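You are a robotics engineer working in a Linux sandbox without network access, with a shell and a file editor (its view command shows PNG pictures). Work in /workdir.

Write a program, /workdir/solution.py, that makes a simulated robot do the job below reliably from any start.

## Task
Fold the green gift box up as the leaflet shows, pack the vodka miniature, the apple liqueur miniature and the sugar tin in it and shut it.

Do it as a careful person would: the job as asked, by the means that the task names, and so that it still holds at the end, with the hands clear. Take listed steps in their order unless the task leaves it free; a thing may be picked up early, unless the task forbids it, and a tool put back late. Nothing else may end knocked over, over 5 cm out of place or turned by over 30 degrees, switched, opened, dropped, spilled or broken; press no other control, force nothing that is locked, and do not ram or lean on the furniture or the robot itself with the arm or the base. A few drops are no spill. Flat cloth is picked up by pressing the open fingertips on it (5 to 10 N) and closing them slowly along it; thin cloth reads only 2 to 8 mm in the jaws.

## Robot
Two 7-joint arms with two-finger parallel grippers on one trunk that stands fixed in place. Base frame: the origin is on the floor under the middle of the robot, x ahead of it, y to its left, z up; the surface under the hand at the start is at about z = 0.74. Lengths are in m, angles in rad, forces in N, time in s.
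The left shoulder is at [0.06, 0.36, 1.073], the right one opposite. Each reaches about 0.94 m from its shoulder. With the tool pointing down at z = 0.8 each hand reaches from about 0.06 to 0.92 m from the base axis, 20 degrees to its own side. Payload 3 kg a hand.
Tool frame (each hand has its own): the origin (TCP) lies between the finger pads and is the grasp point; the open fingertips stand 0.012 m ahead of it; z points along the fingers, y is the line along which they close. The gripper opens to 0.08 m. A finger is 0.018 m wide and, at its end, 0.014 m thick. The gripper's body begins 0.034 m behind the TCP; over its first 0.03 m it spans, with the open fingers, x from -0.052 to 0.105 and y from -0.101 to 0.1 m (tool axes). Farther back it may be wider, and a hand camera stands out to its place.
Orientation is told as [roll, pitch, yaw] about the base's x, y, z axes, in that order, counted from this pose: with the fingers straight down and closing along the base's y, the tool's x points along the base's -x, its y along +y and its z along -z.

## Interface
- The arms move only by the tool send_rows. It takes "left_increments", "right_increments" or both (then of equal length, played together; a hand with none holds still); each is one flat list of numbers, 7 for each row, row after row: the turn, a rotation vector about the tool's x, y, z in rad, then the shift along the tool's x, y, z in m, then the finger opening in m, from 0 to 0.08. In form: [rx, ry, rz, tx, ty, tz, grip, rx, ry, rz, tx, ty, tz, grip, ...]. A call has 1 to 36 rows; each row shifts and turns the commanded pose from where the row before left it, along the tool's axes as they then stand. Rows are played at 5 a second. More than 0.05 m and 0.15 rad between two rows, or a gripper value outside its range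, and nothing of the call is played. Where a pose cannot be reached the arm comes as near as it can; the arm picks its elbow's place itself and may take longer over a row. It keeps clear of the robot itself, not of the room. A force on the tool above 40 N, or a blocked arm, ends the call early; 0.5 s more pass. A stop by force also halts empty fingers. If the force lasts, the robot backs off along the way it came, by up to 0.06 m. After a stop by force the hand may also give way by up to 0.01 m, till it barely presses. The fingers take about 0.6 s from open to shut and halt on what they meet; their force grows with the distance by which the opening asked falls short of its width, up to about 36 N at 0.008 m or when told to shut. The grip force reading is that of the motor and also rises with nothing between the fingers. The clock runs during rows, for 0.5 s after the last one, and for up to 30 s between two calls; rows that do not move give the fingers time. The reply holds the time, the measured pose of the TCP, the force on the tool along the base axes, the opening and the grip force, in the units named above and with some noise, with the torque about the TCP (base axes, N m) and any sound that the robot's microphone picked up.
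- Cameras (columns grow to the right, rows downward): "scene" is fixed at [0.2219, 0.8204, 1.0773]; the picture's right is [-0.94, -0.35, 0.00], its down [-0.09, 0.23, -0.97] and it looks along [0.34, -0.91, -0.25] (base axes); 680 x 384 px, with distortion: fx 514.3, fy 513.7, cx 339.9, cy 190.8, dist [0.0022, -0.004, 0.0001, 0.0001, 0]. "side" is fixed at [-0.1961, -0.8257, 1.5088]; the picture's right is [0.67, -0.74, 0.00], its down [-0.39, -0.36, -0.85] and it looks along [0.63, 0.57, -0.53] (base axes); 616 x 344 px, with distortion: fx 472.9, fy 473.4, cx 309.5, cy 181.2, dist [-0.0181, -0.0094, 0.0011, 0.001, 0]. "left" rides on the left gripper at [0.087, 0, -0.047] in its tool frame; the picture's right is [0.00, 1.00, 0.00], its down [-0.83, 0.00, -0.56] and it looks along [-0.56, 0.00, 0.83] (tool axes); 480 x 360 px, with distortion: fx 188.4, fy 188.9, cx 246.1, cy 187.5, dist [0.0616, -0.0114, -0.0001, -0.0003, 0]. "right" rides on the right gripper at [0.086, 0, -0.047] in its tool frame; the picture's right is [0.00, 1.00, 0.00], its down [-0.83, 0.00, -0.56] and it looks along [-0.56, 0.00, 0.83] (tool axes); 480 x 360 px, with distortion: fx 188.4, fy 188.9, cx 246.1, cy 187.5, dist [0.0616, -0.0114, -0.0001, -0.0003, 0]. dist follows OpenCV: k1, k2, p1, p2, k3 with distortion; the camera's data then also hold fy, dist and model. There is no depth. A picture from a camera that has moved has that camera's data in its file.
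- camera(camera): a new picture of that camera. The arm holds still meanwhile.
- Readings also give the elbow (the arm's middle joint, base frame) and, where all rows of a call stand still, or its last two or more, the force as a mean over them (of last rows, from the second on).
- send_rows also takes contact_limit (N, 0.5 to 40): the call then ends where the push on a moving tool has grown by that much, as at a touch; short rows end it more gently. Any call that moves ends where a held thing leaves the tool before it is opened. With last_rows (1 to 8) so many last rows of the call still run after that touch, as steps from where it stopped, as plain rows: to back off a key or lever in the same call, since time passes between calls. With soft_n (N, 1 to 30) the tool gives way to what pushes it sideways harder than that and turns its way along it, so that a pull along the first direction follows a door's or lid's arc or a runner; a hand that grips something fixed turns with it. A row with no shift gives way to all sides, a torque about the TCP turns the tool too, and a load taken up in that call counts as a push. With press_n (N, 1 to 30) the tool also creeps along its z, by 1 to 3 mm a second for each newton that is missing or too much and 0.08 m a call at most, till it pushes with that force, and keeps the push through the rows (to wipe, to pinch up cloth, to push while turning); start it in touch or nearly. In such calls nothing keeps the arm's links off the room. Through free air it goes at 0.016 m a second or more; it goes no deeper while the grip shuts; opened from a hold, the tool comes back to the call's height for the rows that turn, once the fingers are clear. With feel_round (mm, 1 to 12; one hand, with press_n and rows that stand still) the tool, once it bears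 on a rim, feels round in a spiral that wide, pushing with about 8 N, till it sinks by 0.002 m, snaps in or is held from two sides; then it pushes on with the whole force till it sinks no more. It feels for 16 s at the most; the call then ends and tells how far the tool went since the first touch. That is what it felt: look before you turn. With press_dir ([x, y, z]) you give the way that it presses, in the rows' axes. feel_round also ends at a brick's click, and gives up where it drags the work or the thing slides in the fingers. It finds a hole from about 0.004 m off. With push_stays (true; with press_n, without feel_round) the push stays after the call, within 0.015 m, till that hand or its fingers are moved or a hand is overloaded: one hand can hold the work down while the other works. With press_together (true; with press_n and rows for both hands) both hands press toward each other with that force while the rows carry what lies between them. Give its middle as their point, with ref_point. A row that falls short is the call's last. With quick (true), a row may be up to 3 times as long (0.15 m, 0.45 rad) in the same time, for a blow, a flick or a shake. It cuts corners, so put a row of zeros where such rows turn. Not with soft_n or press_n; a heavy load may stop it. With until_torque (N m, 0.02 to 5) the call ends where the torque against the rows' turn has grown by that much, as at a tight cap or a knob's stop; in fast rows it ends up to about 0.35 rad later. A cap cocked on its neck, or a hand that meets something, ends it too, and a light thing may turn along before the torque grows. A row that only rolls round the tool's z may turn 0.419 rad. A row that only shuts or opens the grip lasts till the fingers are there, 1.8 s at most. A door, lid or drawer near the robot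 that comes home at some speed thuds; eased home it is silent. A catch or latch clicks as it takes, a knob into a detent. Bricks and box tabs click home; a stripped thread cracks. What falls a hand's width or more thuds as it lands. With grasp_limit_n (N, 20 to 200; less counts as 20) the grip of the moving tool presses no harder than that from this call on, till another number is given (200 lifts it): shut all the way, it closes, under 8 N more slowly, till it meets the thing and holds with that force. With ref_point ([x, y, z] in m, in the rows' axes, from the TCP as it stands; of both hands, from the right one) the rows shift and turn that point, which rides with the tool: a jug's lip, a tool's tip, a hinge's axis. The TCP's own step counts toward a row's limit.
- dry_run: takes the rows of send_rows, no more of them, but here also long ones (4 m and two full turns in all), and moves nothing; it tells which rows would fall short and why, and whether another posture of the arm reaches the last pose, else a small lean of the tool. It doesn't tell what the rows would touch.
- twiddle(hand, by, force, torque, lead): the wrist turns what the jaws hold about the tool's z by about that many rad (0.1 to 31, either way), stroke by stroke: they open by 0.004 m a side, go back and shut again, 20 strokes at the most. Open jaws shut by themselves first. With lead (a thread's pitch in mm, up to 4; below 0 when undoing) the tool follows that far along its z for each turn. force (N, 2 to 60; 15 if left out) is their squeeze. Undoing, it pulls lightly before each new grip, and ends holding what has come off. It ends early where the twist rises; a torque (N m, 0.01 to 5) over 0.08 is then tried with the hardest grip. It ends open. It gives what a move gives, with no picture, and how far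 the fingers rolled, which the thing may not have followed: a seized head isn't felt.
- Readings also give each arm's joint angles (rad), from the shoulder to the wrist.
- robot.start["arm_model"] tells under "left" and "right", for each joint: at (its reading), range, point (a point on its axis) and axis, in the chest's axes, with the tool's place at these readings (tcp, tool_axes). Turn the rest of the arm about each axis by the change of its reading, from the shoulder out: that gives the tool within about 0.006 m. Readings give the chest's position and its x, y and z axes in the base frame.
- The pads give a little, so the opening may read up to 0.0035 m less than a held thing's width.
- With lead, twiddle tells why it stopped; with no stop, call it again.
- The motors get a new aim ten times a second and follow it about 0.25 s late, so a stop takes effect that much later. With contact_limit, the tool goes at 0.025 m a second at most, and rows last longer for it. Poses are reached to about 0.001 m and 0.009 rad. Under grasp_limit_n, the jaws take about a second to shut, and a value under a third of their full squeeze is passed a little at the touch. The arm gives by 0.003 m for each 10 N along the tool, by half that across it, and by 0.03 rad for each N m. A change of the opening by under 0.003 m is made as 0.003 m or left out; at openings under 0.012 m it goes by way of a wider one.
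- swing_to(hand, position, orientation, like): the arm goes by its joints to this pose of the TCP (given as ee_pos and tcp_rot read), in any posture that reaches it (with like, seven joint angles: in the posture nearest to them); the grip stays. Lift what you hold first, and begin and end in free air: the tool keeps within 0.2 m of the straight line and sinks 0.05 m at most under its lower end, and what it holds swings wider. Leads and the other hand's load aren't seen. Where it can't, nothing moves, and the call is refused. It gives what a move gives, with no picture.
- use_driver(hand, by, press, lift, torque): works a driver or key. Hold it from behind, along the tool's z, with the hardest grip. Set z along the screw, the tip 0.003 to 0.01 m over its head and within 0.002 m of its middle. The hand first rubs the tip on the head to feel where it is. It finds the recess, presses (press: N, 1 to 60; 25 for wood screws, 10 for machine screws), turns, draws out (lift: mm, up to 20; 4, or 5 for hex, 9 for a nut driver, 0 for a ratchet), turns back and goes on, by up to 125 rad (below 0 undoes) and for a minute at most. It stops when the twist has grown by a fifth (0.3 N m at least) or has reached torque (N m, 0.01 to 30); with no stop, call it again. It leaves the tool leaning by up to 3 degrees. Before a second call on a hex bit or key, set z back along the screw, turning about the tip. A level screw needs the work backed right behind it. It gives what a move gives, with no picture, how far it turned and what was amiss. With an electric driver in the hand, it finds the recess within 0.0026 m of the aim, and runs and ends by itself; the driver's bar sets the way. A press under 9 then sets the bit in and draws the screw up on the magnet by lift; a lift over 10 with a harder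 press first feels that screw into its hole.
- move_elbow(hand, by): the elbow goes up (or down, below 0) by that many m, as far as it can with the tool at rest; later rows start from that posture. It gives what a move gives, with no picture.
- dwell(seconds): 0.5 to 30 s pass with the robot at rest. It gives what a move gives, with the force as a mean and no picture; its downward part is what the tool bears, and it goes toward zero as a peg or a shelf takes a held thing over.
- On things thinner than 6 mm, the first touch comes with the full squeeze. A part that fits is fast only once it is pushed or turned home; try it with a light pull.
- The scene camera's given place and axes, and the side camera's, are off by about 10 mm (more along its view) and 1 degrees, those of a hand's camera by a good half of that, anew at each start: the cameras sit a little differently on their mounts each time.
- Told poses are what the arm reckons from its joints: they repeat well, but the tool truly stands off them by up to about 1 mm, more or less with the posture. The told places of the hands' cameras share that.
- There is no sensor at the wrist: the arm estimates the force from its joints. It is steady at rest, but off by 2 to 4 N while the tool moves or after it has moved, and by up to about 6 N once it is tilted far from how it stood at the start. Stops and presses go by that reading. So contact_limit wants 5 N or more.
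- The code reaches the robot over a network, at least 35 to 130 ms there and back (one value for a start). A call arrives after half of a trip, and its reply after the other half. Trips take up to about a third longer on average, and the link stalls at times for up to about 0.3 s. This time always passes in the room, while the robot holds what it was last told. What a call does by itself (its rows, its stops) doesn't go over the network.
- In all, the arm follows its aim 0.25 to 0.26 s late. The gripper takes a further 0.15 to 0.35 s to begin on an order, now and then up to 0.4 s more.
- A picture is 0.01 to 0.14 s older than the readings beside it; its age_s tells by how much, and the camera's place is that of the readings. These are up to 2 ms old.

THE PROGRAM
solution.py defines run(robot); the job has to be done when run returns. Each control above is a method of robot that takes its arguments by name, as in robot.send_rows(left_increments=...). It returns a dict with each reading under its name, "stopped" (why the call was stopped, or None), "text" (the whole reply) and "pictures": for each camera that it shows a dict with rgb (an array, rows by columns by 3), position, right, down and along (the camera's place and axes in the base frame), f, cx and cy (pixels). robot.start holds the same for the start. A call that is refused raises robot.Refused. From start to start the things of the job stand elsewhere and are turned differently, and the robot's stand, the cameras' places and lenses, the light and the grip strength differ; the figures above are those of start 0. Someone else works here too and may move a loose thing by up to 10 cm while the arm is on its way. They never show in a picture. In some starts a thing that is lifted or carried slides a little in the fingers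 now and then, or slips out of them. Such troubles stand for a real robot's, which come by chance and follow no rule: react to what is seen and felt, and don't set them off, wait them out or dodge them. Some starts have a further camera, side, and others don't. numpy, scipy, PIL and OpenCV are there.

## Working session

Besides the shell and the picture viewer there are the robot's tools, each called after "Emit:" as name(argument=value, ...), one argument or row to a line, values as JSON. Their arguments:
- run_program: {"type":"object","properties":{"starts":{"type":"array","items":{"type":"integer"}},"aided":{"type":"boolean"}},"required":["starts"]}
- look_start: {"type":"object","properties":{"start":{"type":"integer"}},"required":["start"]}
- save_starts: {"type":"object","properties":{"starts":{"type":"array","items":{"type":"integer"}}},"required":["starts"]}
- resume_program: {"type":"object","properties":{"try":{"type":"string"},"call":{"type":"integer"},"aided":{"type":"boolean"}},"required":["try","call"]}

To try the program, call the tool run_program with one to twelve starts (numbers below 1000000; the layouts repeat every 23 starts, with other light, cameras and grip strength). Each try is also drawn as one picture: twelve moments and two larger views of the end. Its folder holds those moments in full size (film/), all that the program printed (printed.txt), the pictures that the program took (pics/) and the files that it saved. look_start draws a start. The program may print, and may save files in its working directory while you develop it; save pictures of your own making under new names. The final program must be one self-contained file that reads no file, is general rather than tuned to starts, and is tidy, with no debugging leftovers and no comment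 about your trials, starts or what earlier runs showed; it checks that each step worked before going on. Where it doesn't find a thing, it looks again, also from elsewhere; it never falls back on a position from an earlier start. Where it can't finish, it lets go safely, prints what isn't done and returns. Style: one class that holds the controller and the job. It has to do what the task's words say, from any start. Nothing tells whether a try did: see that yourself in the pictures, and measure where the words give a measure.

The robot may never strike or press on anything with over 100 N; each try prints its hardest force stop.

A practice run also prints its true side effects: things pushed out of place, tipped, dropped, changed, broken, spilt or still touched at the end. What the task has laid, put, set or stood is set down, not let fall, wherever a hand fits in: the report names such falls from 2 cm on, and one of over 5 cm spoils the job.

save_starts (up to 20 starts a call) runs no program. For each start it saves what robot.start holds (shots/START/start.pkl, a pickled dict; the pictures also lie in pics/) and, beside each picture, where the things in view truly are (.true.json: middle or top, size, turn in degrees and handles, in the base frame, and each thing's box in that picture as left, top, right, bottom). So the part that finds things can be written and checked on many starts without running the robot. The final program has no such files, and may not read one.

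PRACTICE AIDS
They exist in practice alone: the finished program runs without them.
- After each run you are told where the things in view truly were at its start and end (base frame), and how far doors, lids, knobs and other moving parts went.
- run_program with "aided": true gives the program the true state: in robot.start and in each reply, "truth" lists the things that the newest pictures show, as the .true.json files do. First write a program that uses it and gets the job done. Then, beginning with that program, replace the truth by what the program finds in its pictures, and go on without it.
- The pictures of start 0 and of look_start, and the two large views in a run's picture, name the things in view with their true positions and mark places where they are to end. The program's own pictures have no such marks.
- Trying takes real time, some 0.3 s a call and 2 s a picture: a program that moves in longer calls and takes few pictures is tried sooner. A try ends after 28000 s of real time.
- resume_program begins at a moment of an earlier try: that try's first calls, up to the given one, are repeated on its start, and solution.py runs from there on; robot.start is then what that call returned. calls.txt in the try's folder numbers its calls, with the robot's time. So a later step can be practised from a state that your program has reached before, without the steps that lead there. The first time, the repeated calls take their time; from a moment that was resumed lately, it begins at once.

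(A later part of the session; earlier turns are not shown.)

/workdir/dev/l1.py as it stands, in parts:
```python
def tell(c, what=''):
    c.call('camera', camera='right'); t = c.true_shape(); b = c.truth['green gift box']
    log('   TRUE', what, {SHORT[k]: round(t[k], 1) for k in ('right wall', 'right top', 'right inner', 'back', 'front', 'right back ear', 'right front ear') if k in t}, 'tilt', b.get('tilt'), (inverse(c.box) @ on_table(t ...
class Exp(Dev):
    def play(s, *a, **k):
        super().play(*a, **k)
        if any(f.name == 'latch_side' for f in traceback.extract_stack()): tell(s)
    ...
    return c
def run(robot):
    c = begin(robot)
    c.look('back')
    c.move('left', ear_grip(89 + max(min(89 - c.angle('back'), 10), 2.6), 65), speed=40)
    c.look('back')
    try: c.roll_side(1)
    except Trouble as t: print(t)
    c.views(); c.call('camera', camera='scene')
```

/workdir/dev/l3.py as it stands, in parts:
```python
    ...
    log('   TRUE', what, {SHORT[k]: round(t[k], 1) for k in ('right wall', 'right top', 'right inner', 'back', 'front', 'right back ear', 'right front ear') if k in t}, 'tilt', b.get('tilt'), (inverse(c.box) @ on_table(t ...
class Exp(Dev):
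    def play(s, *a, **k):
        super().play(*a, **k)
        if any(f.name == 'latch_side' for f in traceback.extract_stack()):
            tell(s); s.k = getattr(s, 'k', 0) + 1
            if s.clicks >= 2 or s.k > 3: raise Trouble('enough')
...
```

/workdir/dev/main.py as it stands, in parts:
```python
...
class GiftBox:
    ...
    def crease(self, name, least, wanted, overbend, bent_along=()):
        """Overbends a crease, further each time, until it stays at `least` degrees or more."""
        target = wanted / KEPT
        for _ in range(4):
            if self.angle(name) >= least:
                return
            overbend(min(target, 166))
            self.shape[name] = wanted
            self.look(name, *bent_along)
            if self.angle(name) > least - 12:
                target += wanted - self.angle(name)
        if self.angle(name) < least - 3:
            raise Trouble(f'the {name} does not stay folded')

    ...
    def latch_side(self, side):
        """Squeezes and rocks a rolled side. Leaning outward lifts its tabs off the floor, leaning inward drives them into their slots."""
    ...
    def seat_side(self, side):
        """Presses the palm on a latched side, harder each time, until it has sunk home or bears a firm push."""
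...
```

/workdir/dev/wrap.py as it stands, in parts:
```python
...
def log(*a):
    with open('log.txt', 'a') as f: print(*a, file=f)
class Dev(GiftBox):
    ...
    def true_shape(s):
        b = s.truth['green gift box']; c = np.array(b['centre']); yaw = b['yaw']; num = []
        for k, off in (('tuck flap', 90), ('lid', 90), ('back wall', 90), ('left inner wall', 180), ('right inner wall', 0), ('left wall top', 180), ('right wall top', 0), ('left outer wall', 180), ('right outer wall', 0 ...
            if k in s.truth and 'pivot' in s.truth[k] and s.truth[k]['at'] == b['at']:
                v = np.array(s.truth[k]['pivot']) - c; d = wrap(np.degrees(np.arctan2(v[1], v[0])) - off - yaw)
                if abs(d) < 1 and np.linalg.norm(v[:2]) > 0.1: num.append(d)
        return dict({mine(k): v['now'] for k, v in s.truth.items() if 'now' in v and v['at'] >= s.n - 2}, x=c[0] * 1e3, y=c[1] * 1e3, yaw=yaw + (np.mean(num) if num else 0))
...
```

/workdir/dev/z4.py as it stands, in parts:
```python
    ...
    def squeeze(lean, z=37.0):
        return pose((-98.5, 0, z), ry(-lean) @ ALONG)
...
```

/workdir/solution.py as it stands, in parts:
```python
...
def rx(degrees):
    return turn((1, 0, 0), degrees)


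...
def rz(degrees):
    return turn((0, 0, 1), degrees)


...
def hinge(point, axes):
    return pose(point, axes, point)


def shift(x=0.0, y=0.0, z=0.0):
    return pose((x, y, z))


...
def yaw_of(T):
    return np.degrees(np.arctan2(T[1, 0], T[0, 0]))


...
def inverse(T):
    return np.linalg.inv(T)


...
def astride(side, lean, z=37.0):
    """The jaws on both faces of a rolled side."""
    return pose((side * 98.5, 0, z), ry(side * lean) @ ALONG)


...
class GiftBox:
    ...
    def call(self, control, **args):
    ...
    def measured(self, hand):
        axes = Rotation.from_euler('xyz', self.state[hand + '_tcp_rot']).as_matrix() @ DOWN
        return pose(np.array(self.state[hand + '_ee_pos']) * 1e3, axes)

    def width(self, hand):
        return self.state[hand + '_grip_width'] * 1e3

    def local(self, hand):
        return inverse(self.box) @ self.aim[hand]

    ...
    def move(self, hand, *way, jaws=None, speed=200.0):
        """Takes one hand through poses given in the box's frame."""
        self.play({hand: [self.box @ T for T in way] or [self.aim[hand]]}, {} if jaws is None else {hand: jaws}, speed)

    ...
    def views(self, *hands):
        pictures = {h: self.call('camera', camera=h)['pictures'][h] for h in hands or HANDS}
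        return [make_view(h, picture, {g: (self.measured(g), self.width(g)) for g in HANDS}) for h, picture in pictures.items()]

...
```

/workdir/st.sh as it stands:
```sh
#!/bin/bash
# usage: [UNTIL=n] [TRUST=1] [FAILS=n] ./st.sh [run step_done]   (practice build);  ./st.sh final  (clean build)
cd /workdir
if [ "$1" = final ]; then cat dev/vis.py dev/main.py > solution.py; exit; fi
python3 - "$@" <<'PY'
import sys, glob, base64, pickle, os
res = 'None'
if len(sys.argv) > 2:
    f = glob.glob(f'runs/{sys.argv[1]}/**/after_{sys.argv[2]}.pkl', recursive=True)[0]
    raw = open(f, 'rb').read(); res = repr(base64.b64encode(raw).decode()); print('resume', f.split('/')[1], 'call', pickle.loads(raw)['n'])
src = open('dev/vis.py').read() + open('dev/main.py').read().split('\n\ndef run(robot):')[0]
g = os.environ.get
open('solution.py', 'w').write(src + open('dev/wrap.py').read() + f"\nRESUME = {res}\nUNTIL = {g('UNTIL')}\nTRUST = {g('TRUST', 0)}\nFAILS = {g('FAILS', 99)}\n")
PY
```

```bash
cd /workdir && for r in 115 116 117 118; do grep -n "" runs/${r}_start540/calls.txt | sed -n '192,199p' | cut -d: -f2 | tr '\n' '|'; echo; done; python3 - <<'E'
s=open('dev/l1.py').read().split('class Exp')[0]
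s=s.replace("c.call('camera', camera='right'); t = c.true_shape()","c.call('camera', camera='left'); c.call('camera', camera='right'); t = c.true_shape()").replace("'right front ear')","'right front ear', 'right wing', 'lid', 'left back ear', 'left front ear')")
s+='''
def run(robot):
    c = Dev(robot); st = pickle.loads(base64.b64decode(RESUME)); st.pop('_done'); st.pop('aim'); st.pop('truth'); c.__dict__.update(st); c.n = 201
    G = shift(x=-4) @ astride(1, -9); B = c.measured('right') @ inverse(G); p = c.measured('right')[:3, 3]; yaw = yaw_of(B)
    o = p - rz(yaw) @ G[:3, 3]
    c.shape.update({'x': o[0], 'y': o[1], 'yaw': yaw, 'back': 88, 'left back ear': 65, 'front': 90})
    c.aim['right'] = c.box @ G; c.jaws = {'left': 0, 'right': 30}; c.holding = {'left': 'back ear'}
    log('at', (inverse(c.box) @ c.measured('left'))[:3, 3], (inverse(c.box) @ c.measured('right'))[:3, 3], c.state['left_ft_force'], c.state['right_ft_force'], c.width('right'), c.state['right_joint angles'])
    tell(c)
    c.move('right', jaws=0); tell(c)
    c.move('right', astride(1, -9), astride(1, 1)); tell(c)
    c.move('right', astride(1, -14)); tell(c)
    for _ in range(2):
        if c.clicks < 2:
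            c.move('left', hinge((0, 61.6, 1.5), rx(-4)) @ c.local('left'), speed=40); tell(c, 'eased')
        if c.clicks < 2:
            c.move('right', jaws=15); c.move('right', astride(1, -5)); c.move('right', jaws=0); tell(c)
            c.move('right', astride(1, -14)); tell(c)
'''
open('dev/l4.py','w').write(s)
E
./st.sh 115_start540 5 && cat dev/l4.py >> solution.py && python3 -c "import solution"
```

```text
192 426.3 s send_rows|193 427.5 s send_rows|194 431.4 s send_rows|195 431.5 s camera|196 431.6 s camera|197 434.2 s send_rows|198 434.4 s camera|199 434.5 s camera|
192 428.2 s camera|193 428.4 s camera|194 428.5 s camera|195 431.4 s send_rows|196 431.6 s camera|197 431.7 s camera|198 434.9 s send_rows|199 438.1 s swing_to|
192 428.2 s camera|193 428.4 s camera|194 428.5 s camera|195 431.6 s send_rows|196 431.8 s camera|197 431.9 s camera|198 435.2 s send_rows|199 438.2 s swing_to|
192 428.2 s camera|193 428.4 s camera|194 428.5 s camera|195 432.1 s send_rows|196 432.2 s camera|197 434.7 s send_rows|198 437.8 s swing_to|199 440.4 s send_rows|
resume 115_start540 call 168
```

Emit:
resume_program(
  try="114_start540",
  call=201,
  aided=true,
)

```text
start 540: the program ran to its end; ended at 480 s after 33 calls; force stops 0; side effects: gift box left back ear is still touched; gift box right side is still touched; gift box right inner is still touched; picture: runs/119_start540/film.png
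truly, at the start (base frame, m): green gift box middle [0.403, 0.173, 0.741], turned -111.0 degrees; vodka miniature middle [0.317, -0.129, 0.75], turned -10.0 degrees; green gift box inside top [0.406, 0.172, 0.743], turned -111.0 degrees; apple liqueur miniature middle [0.438, -0.104, 0.75], turned -62.0 degrees; sugar tin middle [0.524, 0.457, 0.749], turned 175.0 degrees; green gift box right lid wing middle [0.534, -0.001, 0.741], turned to 0.0 degrees (shut 90.0, open 0.0); green gift box right back ear middle [0.442, 0.021, 0.741], turned to 0.0 degrees (shut 90.0, open 0.0); green gift box lid middle [0.575, 0.107, 0.741], turned to -0.0 degrees (shut 90.0, open 0.0); green gift box tuck flap middle [0.656, 0.075, 0.741], turned to -0.0 degrees (shut 90.0, open 0.0); green gift box back wall middle [0.489, 0.14, 0.741], turned to -0.0 degrees (shut 90.0, open 0.0); green gift box right outer wall middle [0.354, 0.047, 0.741], turned to 0.0 degrees (shut 90.0, open 0.0); green gift box right wall top middle [0.341, 0.015, 0.741], turned to 0.0 degrees (shut 90.0, open 0.0); green gift box left front ear middle [0.363, 0.325, 0.741], turned to -0.0 degrees (shut 90.0, open 0.0); green gift box right inner wall middle [0.329, -0.017, 0.741], turned to 0.0 degrees (shut 90.0, open 0.0); green gift box left wall top middle [0.464, 0.332, 0.741], turned to 0.0 degrees (shut 90.0, open 0.0); green gift box left outer wall middle [0.451, 0.299, 0.741], turned to 0.0 degrees (shut 90.0, open 0.0)
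truly, at the end (base frame, m): green gift box middle [0.399, 0.197, 0.744], turned -92.0 degrees; vodka miniature middle [0.317, -0.129, 0.75], turned -10.0 degrees; apple liqueur miniature middle [0.438, -0.104, 0.75], turned -62.0 degrees; sugar tin middle [0.507, 0.544, 0.749], turned 174.0 degrees; green gift box right inner wall middle [0.397, 0.101, 0.78], turned to 106.1 degrees (shut 90.0, open 0.0); green gift box right outer wall middle [0.397, 0.095, 0.778], turned to 90.4 degrees (shut 90.0, open 0.0); green gift box left back ear middle [0.443, 0.308, 0.774], turned to 64.9 degrees (shut 90.0, open 0.0); green gift box right front ear middle [0.362, 0.099, 0.778], turned to 89.9 degrees (shut 90.0, open 0.0); green gift box right wall top middle [0.397, 0.099, 0.811], turned to 74.1 degrees (shut 90.0, open 0.0); green gift box left outer wall middle [0.403, 0.332, 0.742], turned to 1.4 degrees (shut 90.0, open 0.0); green gift box left front ear middle [0.367, 0.301, 0.773], turned to 84.4 degrees (shut 90.0, open 0.0); green gift box left wall top middle [0.404, 0.367, 0.742], turned to 0.0 degrees (shut 90.0, open 0.0); green gift box left lid wing middle [0.48, 0.313, 0.864], turned to 1.3 degrees (shut 90.0, open 0.0); green gift box left inner wall middle [0.405, 0.401, 0.742], turned to -0.0 degrees (shut 90.0, open 0.0); green gift box front wall middle [0.337, 0.199, 0.776], turned to 88.5 degrees (shut 90.0, open 0.0); green gift box back wall middle [0.465, 0.196, 0.775], turned to 83.3 degrees (shut 90.0, open 0.0)
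truly, parts that move: green gift box right lid wing turns from 90 (shut) to 0 (open) degrees: 0 at the start, -2.7 to 0 on the way, -1.3 at the end; green gift box right back ear turns from 90 (shut) to 0 (open) degrees: 0 at the start, 0 to 89.6 on the way, 89.5 at the end; green gift box lid turns from 90 (shut) to 0 (open) degrees: -0 at the start, -0.4 to -0 on the way, -0.4 at the end; green gift box tuck flap turns from 90 (shut) to 0 (open) degrees: -0 at the start, -0 to -0 on the way, -0 at the end; green gift box back wall turns from 90 (shut) to 0 (open) degrees: -0 at the start, -0 to 91.5 on the way, 83.3 at the end; green gift box right outer wall turns from 90 (shut) to 0 (open) degrees: 0 at the start, 0 to 90.4 on the way, 90.4 at the end; green gift box right wall top turns from 90 (shut) to 0 (open) degrees: 0 at the start, 0 to 78.6 on the way, 74.1 at the end; green gift box left front ear turns from 90 (shut) to 0 (open) degrees: -0 at the start, -0 to 86 on the way, 84.4 at the end
```

```bash
cd /workdir && cp dev/solution_v14.py solution.py; cat $(find runs/119_start540 -name log.txt) | cut -c1-220
```

```text
at [-117.8   18.4   37. ] [94.5  0.  37.7] [0.2, -0.2, 5.2] [0.2, 1.9, 0.7] 29.8 [0.047, 0.979, 0.976, 1.944, -1.077, 1.031, 1.672]
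   TRUE  {'ro': 88.7, 'rt': 78.6, 'ri': 84.1, 'rbe': 89.5, 'rfe': 89.5, 'rw': -1.3, 'lbe': 64.7, 'lfe': 84.8} tilt 0 [-1.1 -1. ] 0.3
#204  l [-120.   19.   37.] w=2.7 F=[-4  1  6] r [96. -0. 37.] w=10.9 F=[ 3 -1  2] 
   TRUE  {'ro': 90.4, 'rt': 72.6, 'ri': 107.5, 'B': 91.2, 'rfe': 89.9, 'rw': -1.3, 'lbe': 65.9, 'lfe': 84.7} tilt 0 [-4.1 -0.1] 0.2
#207  l [-118.   19.   37.] w=2.7 F=[0 1 4] r [99. -1. 38.] w=8.8 F=[-2 -1  3] 
   TRUE  {'ro': 90.4, 'rt': 60.1, 'ri': 119.5, 'B': 91.3, 'rfe': 89.9, 'rw': -1.3, 'lbe': 65.1, 'lfe': 84.6} tilt 0 [-2.1 -1. ] 0.2
#210  l [-119.   19.   36.] w=2.7 F=[-1  1  4] r [98. -1. 39.] w=12.0 F=[-1  0  5] 
   TRUE  {'ro': 90.4, 'rt': 65.5, 'ri': 114.4, 'B': 91.3, 'rfe': 89.9, 'rw': -1.3, 'lbe': 65.1, 'lfe': 84.4} tilt 1 [-2.1 -1. ] 0.2
#213  l [-119.   22.   39.] w=2.7 F=[ 0 -2  3] r [98. -0. 39.] w=12.0 F=[-2  0  3] 
   TRUE eased {'ro': 90.4, 'rt': 65.2, 'ri': 114.7, 'F': 88.6, 'rfe': 89.9, 'rw': -1.3, 'lbe': 65.5, 'lfe': 84.4} tilt 1 [-2.1 -0. ] 0.1
#216  l [-119.   23.   40.] w=2.7 F=[ 0 -1  4] r [97. -0. 39.] w=15.5 F=[-2 -2  0] 
#217  l [-118.   22.   40.] w=2.7 F=[ 0 -1  4] r [99. -0. 38.] w=15.5 F=[-1 -1 -2] 
#218  l [-119.   23.   40.] w=2.7 F=[-1  0  5] r [99. -1. 38.] w=9.5 F=[ 0 -2  2] 
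   TRUE  {'ro': 90.4, 'rt': 66.7, 'ri': 113.2, 'F': 88.5, 'rfe': 89.9, 'rw': -1.3, 'lbe': 64.9, 'lfe': 84.4} tilt 1 [-1.2  1. ] 0.8
#221  l [-119.   23.   40.] w=2.7 F=[-1 -1  4] r [98. -0. 39.] w=11.8 F=[-2 -1  3] 
   TRUE  {'ro': 90.4, 'rt': 76.7, 'ri': 103.7, 'F': 88.6, 'rfe': 89.9, 'rw': -1.3, 'lbe': 65.0, 'lfe': 84.4} tilt 1 [-1.2  1. ] 0.8
#224  l [-119.   26.   42.] w=2.7 F=[-1  1  0] r [97. -0. 38.] w=12.0 F=[-1  0  2] 
   TRUE eased {'ro': 90.4, 'rt': 76.7, 'ri': 103.6, 'B': 83.5, 'F': 88.6, 'rfe': 89.9, 'lbe': 65.6, 'lfe': 84.4} tilt 1 [-1.2  1. ] 0.5
#227  l [-119.   26.   42.] w=2.7 F=[ 2 -2  1] r [99. -1. 37.] w=15.1 F=[-2  0  0] 
#228  l [-119.   26.   42.] w=2.7 F=[ 0 -1  1] r [99. -1. 37.] w=14.9 F=[-1 -1  1] 
#229  l [-120.   26.   42.] w=2.7 F=[-2  1  1] r [99. -1. 38.] w=9.7 F=[ 2 -1  4] 
   TRUE  {'ro': 90.4, 'rt': 69.3, 'ri': 110.8, 'B': 83.2, 'F': 88.5, 'rfe': 89.9, 'lbe': 64.7, 'lfe': 84.4} tilt 1 [-1.3  3. ] 1.7
#232  l [-120.   26.   42.] w=2.7 F=[-1  2  1] r [98. -1. 39.] w=12.0 F=[ 0 -3  2] 
   TRUE  {'ro': 90.4, 'rt': 74.1, 'ri': 106.2, 'B': 83.3, 'F': 88.5, 'rfe': 89.9, 'lbe': 64.9, 'lfe': 84.4} tilt 1 [-1.3  3. ] 1.5
```

```bash
cd /workdir && python3 - <<'E'
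s=open('dev/l4.py').read().split("    tell(c)\n    c.move('right', jaws=0)")[0].replace("c.call('camera', camera='left'); ","")
open('dev/l0.py','w').write(s)
open('dev/l5.py','w').write(s+'''    c.move('left', hinge((0, 61.6, 1.5), rx(-3)) @ c.local('left'), speed=40); c.views('left'); tell(c, 'eased')
    c.move('right', jaws=0); tell(c)
    c.move('right', astride(1, -9), astride(1, 1)); tell(c)
    c.move('right', astride(1, -14)); c.views('left'); tell(c)
    for lean in (-14, -18):
        if c.clicks < 2:
            c.move('right', jaws=15); c.move('right', astride(1, 3)); c.move('right', jaws=0); tell(c)
            c.move('right', astride(1, lean)); tell(c)
''')
open('dev/l6.py','w').write(s+'''    c.move('right', jaws=0)
    c.move('right', astride(1, -9), astride(1, 1))
    c.move('right', astride(1, -14)); c.views('left'); tell(c)
    for lean in (-14, -18, -18):
        if c.clicks < 2:
            c.move('right', jaws=15); c.move('right', astride(1, 3)); tell(c); c.move('right', jaws=0); tell(c)
            c.move('right', astride(1, lean)); tell(c)
            if c.clicks < 2 and lean < -15: c.move('left', hinge((0, 61.6, 1.5), rx(-3)) @ c.local('left'), speed=40); c.views('left'); tell(c, 'eased')
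''')
E
./st.sh 115_start540 5 && cat dev/l5.py >> solution.py && python3 -c "import solution"
```

```text
resume 115_start540 call 168
```

Emit:
resume_program(
  try="114_start540",
  call=201,
  aided=true,
)

```text
start 540: the program ran to its end; ended at 479 s after 22 calls; force stops 0; side effects: gift box left back ear is still touched; gift box right side is still touched; gift box right inner is still touched; picture: runs/120_start540/film.png
truly, at the start (base frame, m): green gift box middle [0.403, 0.173, 0.741], turned -111.0 degrees; vodka miniature middle [0.317, -0.129, 0.75], turned -10.0 degrees; green gift box inside top [0.406, 0.172, 0.743], turned -111.0 degrees; apple liqueur miniature middle [0.438, -0.104, 0.75], turned -62.0 degrees; sugar tin middle [0.524, 0.457, 0.749], turned 175.0 degrees; green gift box right lid wing middle [0.534, -0.001, 0.741], turned to 0.0 degrees (shut 90.0, open 0.0); green gift box right back ear middle [0.442, 0.021, 0.741], turned to 0.0 degrees (shut 90.0, open 0.0); green gift box lid middle [0.575, 0.107, 0.741], turned to -0.0 degrees (shut 90.0, open 0.0); green gift box tuck flap middle [0.656, 0.075, 0.741], turned to -0.0 degrees (shut 90.0, open 0.0); green gift box back wall middle [0.489, 0.14, 0.741], turned to -0.0 degrees (shut 90.0, open 0.0); green gift box right outer wall middle [0.354, 0.047, 0.741], turned to 0.0 degrees (shut 90.0, open 0.0); green gift box right wall top middle [0.341, 0.015, 0.741], turned to 0.0 degrees (shut 90.0, open 0.0); green gift box left front ear middle [0.363, 0.325, 0.741], turned to -0.0 degrees (shut 90.0, open 0.0); green gift box right inner wall middle [0.329, -0.017, 0.741], turned to 0.0 degrees (shut 90.0, open 0.0); green gift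 box left wall top middle [0.464, 0.332, 0.741], turned to 0.0 degrees (shut 90.0, open 0.0); green gift box left outer wall middle [0.451, 0.299, 0.741], turned to 0.0 degrees (shut 90.0, open 0.0)
truly, at the end (base frame, m): green gift box middle [0.397, 0.197, 0.744], turned -92.0 degrees; vodka miniature middle [0.317, -0.129, 0.75], turned -10.0 degrees; apple liqueur miniature middle [0.438, -0.104, 0.75], turned -62.0 degrees; sugar tin middle [0.507, 0.544, 0.749], turned 174.0 degrees; green gift box right inner wall middle [0.395, 0.101, 0.779], turned to 99.3 degrees (shut 90.0, open 0.0); green gift box right outer wall middle [0.395, 0.094, 0.778], turned to 90.4 degrees (shut 90.0, open 0.0); green gift box left back ear middle [0.439, 0.308, 0.773], turned to 64.4 degrees (shut 90.0, open 0.0); green gift box right front ear middle [0.36, 0.098, 0.777], turned to 89.9 degrees (shut 90.0, open 0.0); green gift box right wall top middle [0.395, 0.099, 0.81], turned to 81.1 degrees (shut 90.0, open 0.0); green gift box left outer wall middle [0.401, 0.332, 0.742], turned to 1.4 degrees (shut 90.0, open 0.0); green gift box left front ear middle [0.365, 0.301, 0.773], turned to 84.8 degrees (shut 90.0, open 0.0); green gift box left wall top middle [0.402, 0.366, 0.742], turned to 0.0 degrees (shut 90.0, open 0.0); green gift box left lid wing middle [0.472, 0.313, 0.865], turned to 1.3 degrees (shut 90.0, open 0.0); green gift box left inner wall middle [0.403, 0.401, 0.742], turned to -0.0 degrees (shut 90.0, open 0.0); green gift box front wall middle [0.335, 0.199, 0.776], turned to 88.9 degrees (shut 90.0, open 0.0); green gift box back wall middle [0.461, 0.196, 0.775], turned to 85.8 degrees (shut 90.0, open 0.0)
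truly, parts that move: green gift box right lid wing turns from 90 (shut) to 0 (open) degrees: 0 at the start, -1.3 to 0 on the way, -1.2 at the end; green gift box right back ear turns from 90 (shut) to 0 (open) degrees: 0 at the start, 0 to 0 on the way, 0 at the end; green gift box lid turns from 90 (shut) to 0 (open) degrees: -0 at the start, -0 to -0 on the way, -0 at the end; green gift box tuck flap turns from 90 (shut) to 0 (open) degrees: -0 at the start, -0 to -0 on the way, -0 at the end; green gift box back wall turns from 90 (shut) to 0 (open) degrees: -0 at the start, -0 to 85.8 on the way, 85.8 at the end; green gift box right outer wall turns from 90 (shut) to 0 (open) degrees: 0 at the start, 0 to 90.4 on the way, 90.4 at the end; green gift box right wall top turns from 90 (shut) to 0 (open) degrees: 0 at the start, 0 to 81.1 on the way, 81.1 at the end; green gift box left front ear turns from 90 (shut) to 0 (open) degrees: -0 at the start, -0 to 84.8 on the way, 84.8 at the end
```

```bash
cd /workdir; cat $(find runs/120_start540 -name log.txt) | cut -c1-220; ./st.sh 115_start540 5 && cat dev/l6.py >> solution.py && python3 -c "import solution"
```

```text
at [-117.8   18.4   37. ] [94.5  0.  37.7] [0.2, -0.2, 5.2] [0.2, 1.9, 0.7] 29.8 [0.047, 0.979, 0.976, 1.944, -1.077, 1.031, 1.672]
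#202  l [-118.   23.   41.] w=2.7 F=[ 1 -1 11] r [94. -0. 38.] w=29.8 F=[-3  0  0] 
   TRUE eased {'ro': 88.7, 'rt': 78.1, 'ri': 84.1, 'B': 83.9, 'F': 88.9, 'rfe': 89.5, 'lbe': 64.1, 'lfe': 84.8} tilt 0 [-0.1 -0.9] 1.0
#205  l [-120.   23.   41.] w=2.7 F=[-3  1 11] r [96. -1. 38.] w=10.9 F=[ 5 -1  3] 
   TRUE  {'ro': 90.4, 'rt': 67.1, 'ri': 112.8, 'B': 83.9, 'F': 88.8, 'rfe': 90.0, 'rw': -1.3, 'lbe': 65.6, 'lfe': 84.8} tilt 0 [-4.1 -0.1] 0.5
#207  l [-119.   23.   41.] w=2.7 F=[ 0  0 10] r [98. -1. 38.] w=8.8 F=[-4 -2  0] 
   TRUE  {'ro': 90.4, 'rt': 59.4, 'ri': 120.1, 'F': 88.8, 'rfe': 89.9, 'rw': -1.3, 'lbe': 65.0, 'lfe': 84.8} tilt 0 [-2.1 -1. ] 0.5
#209  l [-119.   23.   41.] w=2.7 F=[-1  1 10] r [98. -1. 38.] w=12.2 F=[-1 -4  3] 
   TRUE  {'ro': 90.4, 'rt': 77.6, 'ri': 102.8, 'F': 88.9, 'rfe': 89.9, 'rw': -1.3, 'lbe': 64.9, 'lfe': 84.8} tilt 0 [-2.1 -0. ] 0.8
#212  l [-119.   22.   41.] w=2.7 F=[-1  0 10] r [97. -1. 40.] w=15.5 F=[-2 -1 -1]  right hand out of reach, approached as far as the arm can: row 1 (row 1: the arm can't take that pose from this posture; short by 0.0 m 
#213  l [-119.   22.   41.] w=2.7 F=[ 0  0 10] r [100.   0.  35.] w=15.3 F=[-3  1  0] 
#214  l [-119.   22.   41.] w=2.7 F=[ 0  0 10] r [100.  -1.  34.] w=9.5 F=[-1 -2  2] 
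   TRUE  {'ro': 90.0, 'rt': 69.8, 'ri': 110.3, 'F': 88.8, 'rfe': 89.6, 'rw': -1.3, 'lbe': 63.9, 'lfe': 84.8} tilt 0 [-0.2  1.1] 1.8
#216  l [-119.   22.   40.] w=2.7 F=[-1 -1  8] r [99. -0. 37.] w=12.0 F=[-2 -4  3] 
   TRUE  {'ro': 90.4, 'rt': 79.1, 'ri': 101.3, 'F': 88.8, 'rfe': 89.9, 'rw': -1.3, 'lbe': 64.0, 'lfe': 84.8} tilt 1 [-0.2  1.1] 1.7
#218  l [-119.   22.   40.] w=2.7 F=[-1  0 10] r [98. -0. 37.] w=15.5 F=[-3  0 -1] 
#219  l [-119.   22.   40.] w=2.7 F=[ 0 -1  9] r [100.   0.  35.] w=15.5 F=[ 0 -1  0] 
#220  l [-119.   22.   40.] w=2.7 F=[ 0 -1  8] r [100.  -1.  34.] w=9.7 F=[-1 -1  0] 
   TRUE  {'ro': 89.8, 'rt': 75.2, 'ri': 105.1, 'F': 88.8, 'rfe': 89.6, 'rw': -1.2, 'lbe': 63.8, 'lfe': 84.8} tilt 0 [-0.2  1.1] 1.8
#222  l [-120.   23.   40.] w=2.7 F=[-1  0  7] r [98. -1. 37.] w=13.2 F=[ 0 -3  3]  heard: click, click
   TRUE  {'ro': 90.4, 'rt': 81.1, 'ri': 99.3, 'B': 85.8, 'F': 88.9, 'rfe': 89.9, 'rw': -1.2, 'lbe': 64.4, 'lfe': 84.8} tilt 1 [-1.2  1. ] 1.4
resume 115_start540 call 168
```

Emit:
resume_program(
  try="114_start540",
  call=201,
  aided=true,
)

```text
start 540: the program ran to its end; ended at 487 s after 29 calls; force stops 0; side effects: gift box left back ear is still touched; gift box right side is still touched; gift box right inner is still touched; picture: runs/121_start540/film.png
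truly, at the start (base frame, m): green gift box middle [0.403, 0.173, 0.741], turned -111.0 degrees; vodka miniature middle [0.317, -0.129, 0.75], turned -10.0 degrees; green gift box inside top [0.406, 0.172, 0.743], turned -111.0 degrees; apple liqueur miniature middle [0.438, -0.104, 0.75], turned -62.0 degrees; sugar tin middle [0.524, 0.457, 0.749], turned 175.0 degrees; green gift box right lid wing middle [0.534, -0.001, 0.741], turned to 0.0 degrees (shut 90.0, open 0.0); green gift box right back ear middle [0.442, 0.021, 0.741], turned to 0.0 degrees (shut 90.0, open 0.0); green gift box lid middle [0.575, 0.107, 0.741], turned to -0.0 degrees (shut 90.0, open 0.0); green gift box tuck flap middle [0.656, 0.075, 0.741], turned to -0.0 degrees (shut 90.0, open 0.0); green gift box back wall middle [0.489, 0.14, 0.741], turned to -0.0 degrees (shut 90.0, open 0.0); green gift box right outer wall middle [0.354, 0.047, 0.741], turned to 0.0 degrees (shut 90.0, open 0.0); green gift box right wall top middle [0.341, 0.015, 0.741], turned to 0.0 degrees (shut 90.0, open 0.0); green gift box left front ear middle [0.363, 0.325, 0.741], turned to -0.0 degrees (shut 90.0, open 0.0); green gift box right inner wall middle [0.329, -0.017, 0.741], turned to 0.0 degrees (shut 90.0, open 0.0); green gift box left wall top middle [0.464, 0.332, 0.741], turned to 0.0 degrees (shut 90.0, open 0.0); green gift box left outer wall middle [0.451, 0.299, 0.741], turned to 0.0 degrees (shut 90.0, open 0.0)
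truly, at the end (base frame, m): green gift box middle [0.399, 0.197, 0.745], turned -92.0 degrees; vodka miniature middle [0.317, -0.129, 0.75], turned -10.0 degrees; apple liqueur miniature middle [0.438, -0.104, 0.75], turned -62.0 degrees; sugar tin middle [0.507, 0.544, 0.749], turned 174.0 degrees; green gift box right inner wall middle [0.396, 0.102, 0.781], turned to 99.1 degrees (shut 90.0, open 0.0); green gift box right outer wall middle [0.396, 0.095, 0.78], turned to 90.4 degrees (shut 90.0, open 0.0); green gift box left back ear middle [0.44, 0.308, 0.772], turned to 65.0 degrees (shut 90.0, open 0.0); green gift box right front ear middle [0.361, 0.099, 0.779], turned to 89.9 degrees (shut 90.0, open 0.0); green gift box right wall top middle [0.396, 0.1, 0.812], turned to 81.4 degrees (shut 90.0, open 0.0); green gift box left outer wall middle [0.403, 0.332, 0.742], turned to 1.9 degrees (shut 90.0, open 0.0); green gift box left front ear middle [0.367, 0.302, 0.773], turned to 83.7 degrees (shut 90.0, open 0.0); green gift box left wall top middle [0.405, 0.367, 0.742], turned to 0.0 degrees (shut 90.0, open 0.0); green gift box left lid wing middle [0.469, 0.314, 0.865], turned to 1.3 degrees (shut 90.0, open 0.0); green gift box left inner wall middle [0.406, 0.401, 0.742], turned to -0.0 degrees (shut 90.0, open 0.0); green gift box front wall middle [0.337, 0.2, 0.776], turned to 88.3 degrees (shut 90.0, open 0.0); green gift box right lid wing middle [0.463, 0.083, 0.872], turned to -1.5 degrees (shut 90.0, open 0.0)
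truly, parts that move: green gift box right lid wing turns from 90 (shut) to 0 (open) degrees: 0 at the start, -1.6 to 0 on the way, -1.5 at the end; green gift box right back ear turns from 90 (shut) to 0 (open) degrees: 0 at the start, 0 to 0 on the way, 0 at the end; green gift box lid turns from 90 (shut) to 0 (open) degrees: -0 at the start, -0 to -0 on the way, -0 at the end; green gift box tuck flap turns from 90 (shut) to 0 (open) degrees: -0 at the start, -0 to -0 on the way, -0 at the end; green gift box back wall turns from 90 (shut) to 0 (open) degrees: -0 at the start, -0 to 91.3 on the way, 91.3 at the end; green gift box right outer wall turns from 90 (shut) to 0 (open) degrees: 0 at the start, 0 to 90.4 on the way, 90.4 at the end; green gift box right wall top turns from 90 (shut) to 0 (open) degrees: 0 at the start, 0 to 81.4 on the way, 81.4 at the end; green gift box left front ear turns from 90 (shut) to 0 (open) degrees: -0 at the start, -0 to 84.8 on the way, 83.7 at the end
```

```bash
cd /workdir && cp dev/solution_v14.py solution.py; cat $(find runs/121_start540 -name log.txt) | cut -c1-220
```

```text
at [-117.8   18.4   37. ] [94.5  0.  37.7] [0.2, -0.2, 5.2] [0.2, 1.9, 0.7] 29.8 [0.047, 0.979, 0.976, 1.944, -1.077, 1.031, 1.672]
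#202  l [-120.   19.   37.] w=2.7 F=[-4  1  6] r [96. -0. 38.] w=10.9 F=[ 4 -2  2] 
#203  l [-118.   19.   37.] w=2.7 F=[0 1 5] r [98. -1. 38.] w=8.8 F=[-2  0  5] 
#204  l [-118.   19.   36.] w=2.7 F=[0 1 5] r [98. -0. 39.] w=12.0 F=[-1  0  4] 
   TRUE  {'ro': 90.4, 'rt': 64.8, 'ri': 115.1, 'B': 91.3, 'rfe': 89.9, 'rw': -1.3, 'lbe': 65.1, 'lfe': 84.3} tilt 1 [-2.1 -1. ] 0.2
#207  l [-118.   19.   37.] w=2.7 F=[1 0 5] r [98. -1. 37.] w=15.1 F=[-3  0  0] 
#208  l [-118.   18.   37.] w=2.7 F=[1 0 5] r [98. -0. 38.] w=15.1 F=[-2  0 -2] 
   TRUE  {'ro': 89.6, 'rt': 66.8, 'ri': 106.8, 'F': 88.9, 'rfe': 89.5, 'rw': -1.5, 'lbe': 64.3, 'lfe': 83.9} tilt 0 [-1.1  0. ] 0.8
#210  l [-118.   19.   37.] w=2.7 F=[0 1 6] r [99. -1. 37.] w=9.2 F=[-2  0  0] 
   TRUE  {'ro': 90.0, 'rt': 68.4, 'ri': 111.6, 'F': 88.9, 'rfe': 89.6, 'rw': -1.5, 'lbe': 64.7, 'lfe': 83.9} tilt 0 [-1.1  0. ] 0.7
#212  l [-119.   19.   36.] w=2.7 F=[-1  1  4] r [98. -0. 38.] w=12.2 F=[-1 -2  3] 
   TRUE  {'ro': 90.4, 'rt': 71.9, 'ri': 108.2, 'F': 88.9, 'rfe': 89.9, 'rw': -1.5, 'lbe': 64.7, 'lfe': 83.9} tilt 1 [-1.1  0. ] 0.7
#214  l [-118.   19.   37.] w=2.7 F=[1 1 5] r [98. -0. 37.] w=15.3 F=[-2 -1  1] 
#215  l [-119.   18.   37.] w=2.7 F=[0 0 5] r [99. -0. 37.] w=15.1 F=[-2  0  1] 
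   TRUE  {'ro': 89.9, 'rt': 71.4, 'ri': 107.6, 'F': 88.9, 'rfe': 89.6, 'rw': -1.5, 'lbe': 64.2, 'lfe': 83.9} tilt 0 [-1.1  0. ] 1.1
#217  l [-118.   19.   37.] w=2.7 F=[1 1 5] r [99. -1. 37.] w=9.5 F=[ 0 -1  1] 
   TRUE  {'ro': 89.8, 'rt': 73.8, 'ri': 106.4, 'F': 88.3, 'rfe': 89.6, 'rw': -1.5, 'lbe': 64.3, 'lfe': 83.9} tilt 0 [-1.1  0. ] 1.1
#219  l [-119.   19.   36.] w=2.7 F=[-1  1  5] r [98. -1. 39.] w=13.4 F=[-3 -2  4] 
   TRUE  {'ro': 90.4, 'rt': 78.9, 'ri': 101.5, 'F': 88.4, 'rfe': 90.0, 'rw': -1.5, 'lbe': 64.5, 'lfe': 83.7} tilt 1 [-1.2  1. ] 1.0
#221  l [-119.   23.   38.] w=2.7 F=[-1 -1  3] r [97. -1. 39.] w=13.7 F=[-2 -1  3] 
   TRUE eased {'ro': 90.4, 'rt': 79.2, 'ri': 101.2, 'F': 88.4, 'rfe': 89.9, 'rw': -1.5, 'lbe': 65.4, 'lfe': 83.7} tilt 1 [-1.2  2. ] 0.5
#224  l [-119.   23.   39.] w=2.7 F=[-1  1  5] r [98. -1. 38.] w=15.3 F=[-2 -3  1] 
#225  l [-118.   22.   39.] w=2.7 F=[0 0 5] r [99. -0. 37.] w=14.9 F=[-2  1  1] 
   TRUE  {'ro': 89.8, 'rt': 73.4, 'ri': 105.7, 'F': 88.3, 'rfe': 89.6, 'rw': -1.5, 'lbe': 64.2, 'lfe': 83.7} tilt 1 [-0.2  2.1] 1.5
#227  l [-119.   23.   39.] w=2.7 F=[-1  1  5] r [99. -1. 37.] w=9.7 F=[ 0 -2  0] 
   TRUE  {'ro': 89.8, 'rt': 74.2, 'ri': 106.0, 'F': 88.3, 'rfe': 89.6, 'rw': -1.5, 'lbe': 64.7, 'lfe': 83.7} tilt 1 [-0.2  2.1] 1.1
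#229  l [-120.   23.   38.] w=2.7 F=[-2  2  3] r [98. -1. 39.] w=13.0 F=[ 2 -3  4]  heard: click, click
   TRUE  {'ro': 90.4, 'rt': 81.3, 'ri': 99.1, 'F': 88.3, 'rfe': 89.9, 'rw': -1.5, 'lbe': 65.0, 'lfe': 83.7} tilt 2 [-1.3  3. ] 1.1
```

```bash
cd /workdir && python3 - <<'E'
s=open('dev/main.py').read()
old="""        for _ in range(4):
            self.move(hand, squeeze(-14))
            if self.clicks < 2:
                self.move(hand, jaws=15)
                self.move(hand, squeeze(-10, 29), speed=20)
            if self.clicks >= 2:
                return
            self.move(hand, squeeze(-5))
"""
new="""        for lean in (14, 18, 18, 20, 20, 20):
            self.move(hand, squeeze(-lean))
            if self.clicks < 2:
                self.move(hand, jaws=15)
                self.move(hand, squeeze(-10, 27), speed=20)
            if self.clicks >= 2:
                return
            self.move(hand, squeeze(3))
"""
assert old in s
open('dev/main.py','w').write(s.replace(old,new))
open('dev/l7.py','w').write(open('dev/l0.py').read().replace("def run(robot):\n    c = Dev(robot)","""class Exp(Dev):
    def play(s, *a, **k):
        super().play(*a, **k); tell(s)
def run(robot):
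    c = Exp(robot)""")+'''    try: c.latch_side(1); c.seat_side(1)
    except Trouble as t: print(t)
''')
E
./st.sh 115_start540 5 && cat dev/l7.py >> solution.py && python3 -c "import solution"
```

```text
resume 115_start540 call 168
```

Emit:
resume_program(
  try="114_start540",
  call=201,
  aided=true,
)

```text
start 540: the program ran to its end; ended at 488 s after 31 calls; force stops 1, the hardest at 40 N; side effects: gift box left back ear is still touched; gift box right inner is still touched; picture: runs/122_start540/film.png
truly, at the start (base frame, m): green gift box middle [0.403, 0.173, 0.741], turned -111.0 degrees; vodka miniature middle [0.317, -0.129, 0.75], turned -10.0 degrees; green gift box inside top [0.406, 0.172, 0.743], turned -111.0 degrees; apple liqueur miniature middle [0.438, -0.104, 0.75], turned -62.0 degrees; sugar tin middle [0.524, 0.457, 0.749], turned 175.0 degrees; green gift box right lid wing middle [0.534, -0.001, 0.741], turned to 0.0 degrees (shut 90.0, open 0.0); green gift box right back ear middle [0.442, 0.021, 0.741], turned to 0.0 degrees (shut 90.0, open 0.0); green gift box lid middle [0.575, 0.107, 0.741], turned to -0.0 degrees (shut 90.0, open 0.0); green gift box tuck flap middle [0.656, 0.075, 0.741], turned to -0.0 degrees (shut 90.0, open 0.0); green gift box back wall middle [0.489, 0.14, 0.741], turned to -0.0 degrees (shut 90.0, open 0.0); green gift box right outer wall middle [0.354, 0.047, 0.741], turned to 0.0 degrees (shut 90.0, open 0.0); green gift box right wall top middle [0.341, 0.015, 0.741], turned to 0.0 degrees (shut 90.0, open 0.0); green gift box left front ear middle [0.363, 0.325, 0.741], turned to -0.0 degrees (shut 90.0, open 0.0); green gift box right inner wall middle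 [0.329, -0.017, 0.741], turned to 0.0 degrees (shut 90.0, open 0.0); green gift box left wall top middle [0.464, 0.332, 0.741], turned to 0.0 degrees (shut 90.0, open 0.0); green gift box left outer wall middle [0.451, 0.299, 0.741], turned to 0.0 degrees (shut 90.0, open 0.0)
truly, at the end (base frame, m): green gift box middle [0.396, 0.196, 0.742], turned -92.0 degrees; vodka miniature middle [0.317, -0.129, 0.75], turned -10.0 degrees; apple liqueur miniature middle [0.438, -0.104, 0.75], turned -62.0 degrees; sugar tin middle [0.507, 0.544, 0.749], turned 174.0 degrees; green gift box right outer wall middle [0.393, 0.093, 0.773], turned to 89.6 degrees (shut 90.0, open 0.0); green gift box right inner wall middle [0.393, 0.1, 0.774], turned to 97.2 degrees (shut 90.0, open 0.0); green gift box left back ear middle [0.436, 0.307, 0.771], turned to 64.1 degrees (shut 90.0, open 0.0); green gift box right wall top middle [0.393, 0.096, 0.805], turned to 82.1 degrees (shut 90.0, open 0.0); green gift box right front ear middle [0.358, 0.097, 0.772], turned to 89.5 degrees (shut 90.0, open 0.0); green gift box left outer wall middle [0.401, 0.331, 0.742], turned to 0.8 degrees (shut 90.0, open 0.0); green gift box left front ear middle [0.365, 0.3, 0.772], turned to 83.6 degrees (shut 90.0, open 0.0); green gift box left wall top middle [0.402, 0.366, 0.742], turned to 0.0 degrees (shut 90.0, open 0.0); green gift box left inner wall middle [0.403, 0.4, 0.743], turned to -0.0 degrees (shut 90.0, open 0.0); green gift box left lid wing middle [0.459, 0.31, 0.865], turned to 1.3 degrees (shut 90.0, open 0.0); green gift box right lid wing middle [0.453, 0.079, 0.865], turned to -1.5 degrees (shut 90.0, open 0.0); green gift box front wall middle [0.334, 0.198, 0.773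], turned to 88.4 degrees (shut 90.0, open 0.0)
truly, parts that move: green gift box right lid wing turns from 90 (shut) to 0 (open) degrees: 0 at the start, -1.5 to 0 on the way, -1.5 at the end; green gift box right back ear turns from 90 (shut) to 0 (open) degrees: 0 at the start, 0 to 0 on the way, 0 at the end; green gift box lid turns from 90 (shut) to 0 (open) degrees: -0 at the start, -0 to -0 on the way, -0 at the end; green gift box tuck flap turns from 90 (shut) to 0 (open) degrees: -0 at the start, -0 to -0 on the way, -0 at the end; green gift box back wall turns from 90 (shut) to 0 (open) degrees: -0 at the start, -0 to 91.3 on the way, 91.3 at the end; green gift box right outer wall turns from 90 (shut) to 0 (open) degrees: 0 at the start, 0 to 90.4 on the way, 89.6 at the end; green gift box right wall top turns from 90 (shut) to 0 (open) degrees: 0 at the start, 0 to 82.1 on the way, 82.1 at the end; green gift box left front ear turns from 90 (shut) to 0 (open) degrees: -0 at the start, -0 to 84.8 on the way, 83.6 at the end
stopped in row 13 (right hand): the force on the tool passed its limit at 40 N (the readings are from after the stop); the commanded pose is now the measured one
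```

```bash
cd /workdir && cp dev/solution_v14.py solution.py; cat $(find runs/122_start540 -name log.txt) | cut -c1-180
```

```text
at [-117.8   18.4   37. ] [94.5  0.  37.7] [0.2, -0.2, 5.2] [0.2, 1.9, 0.7] 29.8 [0.047, 0.979, 0.976, 1.944, -1.077, 1.031, 1.672]
#202 latch_side l [-118.   18.   37.] w=2.7 F=[0 0 5] r [94.  0. 38.] w=29.8 F=[-2  0  1] 
   TRUE  {'ro': 88.7, 'rt': 78.6, 'ri': 84.1, 'rfe': 89.5, 'rw': -1.3, 'lbe': 64.7, 'lfe': 84.8} tilt 0 [-1.1 -1. ] 0.3
#204 latch_side l [-120.   19.   37.] w=2.7 F=[-3  1  6] r [96. -0. 37.] w=10.9 F=[ 2 -3  4] 
   TRUE  {'ro': 90.4, 'rt': 67.3, 'ri': 112.6, 'B': 91.2, 'rfe': 90.0, 'rw': -1.3, 'lbe': 66.0, 'lfe': 84.7} tilt 0 [-4.1 -0.1] 0.2
#206 latch_side l [-118.   19.   37.] w=2.7 F=[0 1 5] r [98. -1. 38.] w=8.8 F=[ 0 -3  4] 
   TRUE  {'ro': 90.4, 'rt': 59.6, 'ri': 120.0, 'B': 91.2, 'rfe': 89.9, 'rw': -1.3, 'lbe': 65.2, 'lfe': 84.6} tilt 0 [-2.1 -1. ] 0.2
#208 latch_side l [-118.   19.   37.] w=2.7 F=[-1  0  5] r [98. -1. 38.] w=12.2 F=[-1 -1  5] 
   TRUE  {'ro': 90.4, 'rt': 64.9, 'ri': 114.9, 'B': 91.3, 'rfe': 89.9, 'rw': -1.3, 'lbe': 65.1, 'lfe': 84.4} tilt 0 [-2.1 -1. ] 0.2
#210 latch_side l [-118.   19.   37.] w=2.7 F=[0 0 4] r [98. -0. 37.] w=15.3 F=[-1  0 -1] 
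   TRUE  {'ro': 90.0, 'rt': 66.9, 'ri': 111.7, 'B': 91.3, 'F': 88.9, 'rfe': 89.6, 'rw': -1.5, 'lbe': 64.7, 'lfe': 84.2} tilt 0 [-1.1  0. ] 0.5
#212 latch_side l [-118.   18.   37.] w=2.7 F=[0 0 4] r [97. -0. 33.] w=16.0 F=[-2 -2 14] 
   TRUE  {'ro': 89.7, 'rt': 69.8, 'ri': 107.5, 'B': 91.3, 'F': 88.9, 'rfe': 89.6, 'rw': -1.5, 'lbe': 64.6, 'lfe': 84.1} tilt 0 [-1.1  0. ] 0.5
#214 latch_side l [-118.   18.   37.] w=2.7 F=[ 0 -1  4] r [99. -1. 37.] w=15.3 F=[-2 -1 -1] 
   TRUE  {'ro': 89.6, 'rt': 68.0, 'ri': 106.4, 'B': 91.3, 'F': 88.9, 'rfe': 89.5, 'rw': -1.5, 'lbe': 64.4, 'lfe': 83.8} tilt 0 [-1.1  0. ] 0.8
#216 latch_side l [-118.   19.   37.] w=2.7 F=[0 0 5] r [99. -1. 37.] w=9.2 F=[-2 -1  0] 
   TRUE  {'ro': 90.0, 'rt': 69.2, 'ri': 110.8, 'F': 88.9, 'rfe': 89.6, 'rw': -1.5, 'lbe': 64.6, 'lfe': 83.8} tilt 0 [-1.1  0. ] 0.8
#218 latch_side l [-119.   19.   37.] w=2.9 F=[0 2 3] r [98. -1. 39.] w=13.4 F=[-2 -1  4] 
   TRUE  {'ro': 90.4, 'rt': 71.8, 'ri': 108.3, 'F': 88.9, 'rfe': 89.9, 'rw': -1.5, 'lbe': 64.6, 'lfe': 83.8} tilt 1 [-1.1  0. ] 0.7
#220 latch_side l [-118.   19.   37.] w=2.7 F=[0 0 5] r [99. -0. 37.] w=14.9 F=[-3  0 -1] 
   TRUE  {'ro': 90.3, 'rt': 70.4, 'ri': 109.6, 'F': 88.9, 'rfe': 89.8, 'rw': -1.5, 'lbe': 64.2, 'lfe': 83.8} tilt 0 [-1.1  0. ] 1.1
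#222 latch_side l [-118.   19.   37.] w=2.7 F=[0 0 5] r [98. -0. 33.] w=14.3 F=[ 1 -1 15] 
   TRUE  {'ro': 89.8, 'rt': 72.4, 'ri': 106.7, 'F': 88.9, 'rfe': 89.6, 'rw': -1.5, 'lbe': 64.3, 'lfe': 83.8} tilt 0 [-1.1  0. ] 1.1
#224 latch_side l [-118.   18.   37.] w=2.7 F=[ 0 -1  4] r [99. -0. 37.] w=15.8 F=[ 2 -2  1] 
   TRUE  {'ro': 89.8, 'rt': 72.9, 'ri': 106.1, 'F': 88.9, 'rfe': 89.6, 'rw': -1.5, 'lbe': 64.3, 'lfe': 83.8} tilt 0 [-1.1  0. ] 1.1
#226 latch_side l [-118.   19.   37.] w=2.7 F=[0 1 5] r [99. -1. 37.] w=9.5 F=[-2 -1  0] 
   TRUE  {'ro': 89.8, 'rt': 74.2, 'ri': 106.0, 'F': 88.4, 'rfe': 89.6, 'rw': -1.5, 'lbe': 64.4, 'lfe': 83.8} tilt 0 [-1.1  0. ] 0.9
#228 latch_side l [-119.   19.   36.] w=2.9 F=[-1  0  5] r [98. -1. 39.] w=13.4 F=[-2  0  3] 
   TRUE  {'ro': 90.4, 'rt': 79.3, 'ri': 101.0, 'F': 88.4, 'rfe': 90.0, 'rw': -1.5, 'lbe': 64.4, 'lfe': 83.7} tilt 1 [-1.1  0. ] 1.0
#230 latch_side l [-118.   19.   37.] w=2.7 F=[-1 -1  5] r [98. -1. 38.] w=14.3 F=[-1  0  2]  heard: click, click
   TRUE  {'ro': 90.4, 'rt': 77.4, 'ri': 102.8, 'F': 88.4, 'rfe': 90.0, 'rw': -1.5, 'lbe': 64.3, 'lfe': 83.6} tilt 0 [-1.1  0. ] 0.8
#232 latch_side l [-118.   18.   37.] w=2.7 F=[ 0 -1  0] r [100.   0.  33.] w=15.1 F=[ 0 -2  1] stopped in row 13 (right hand): the force on the tool passed its limit at 40 N (the 
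```

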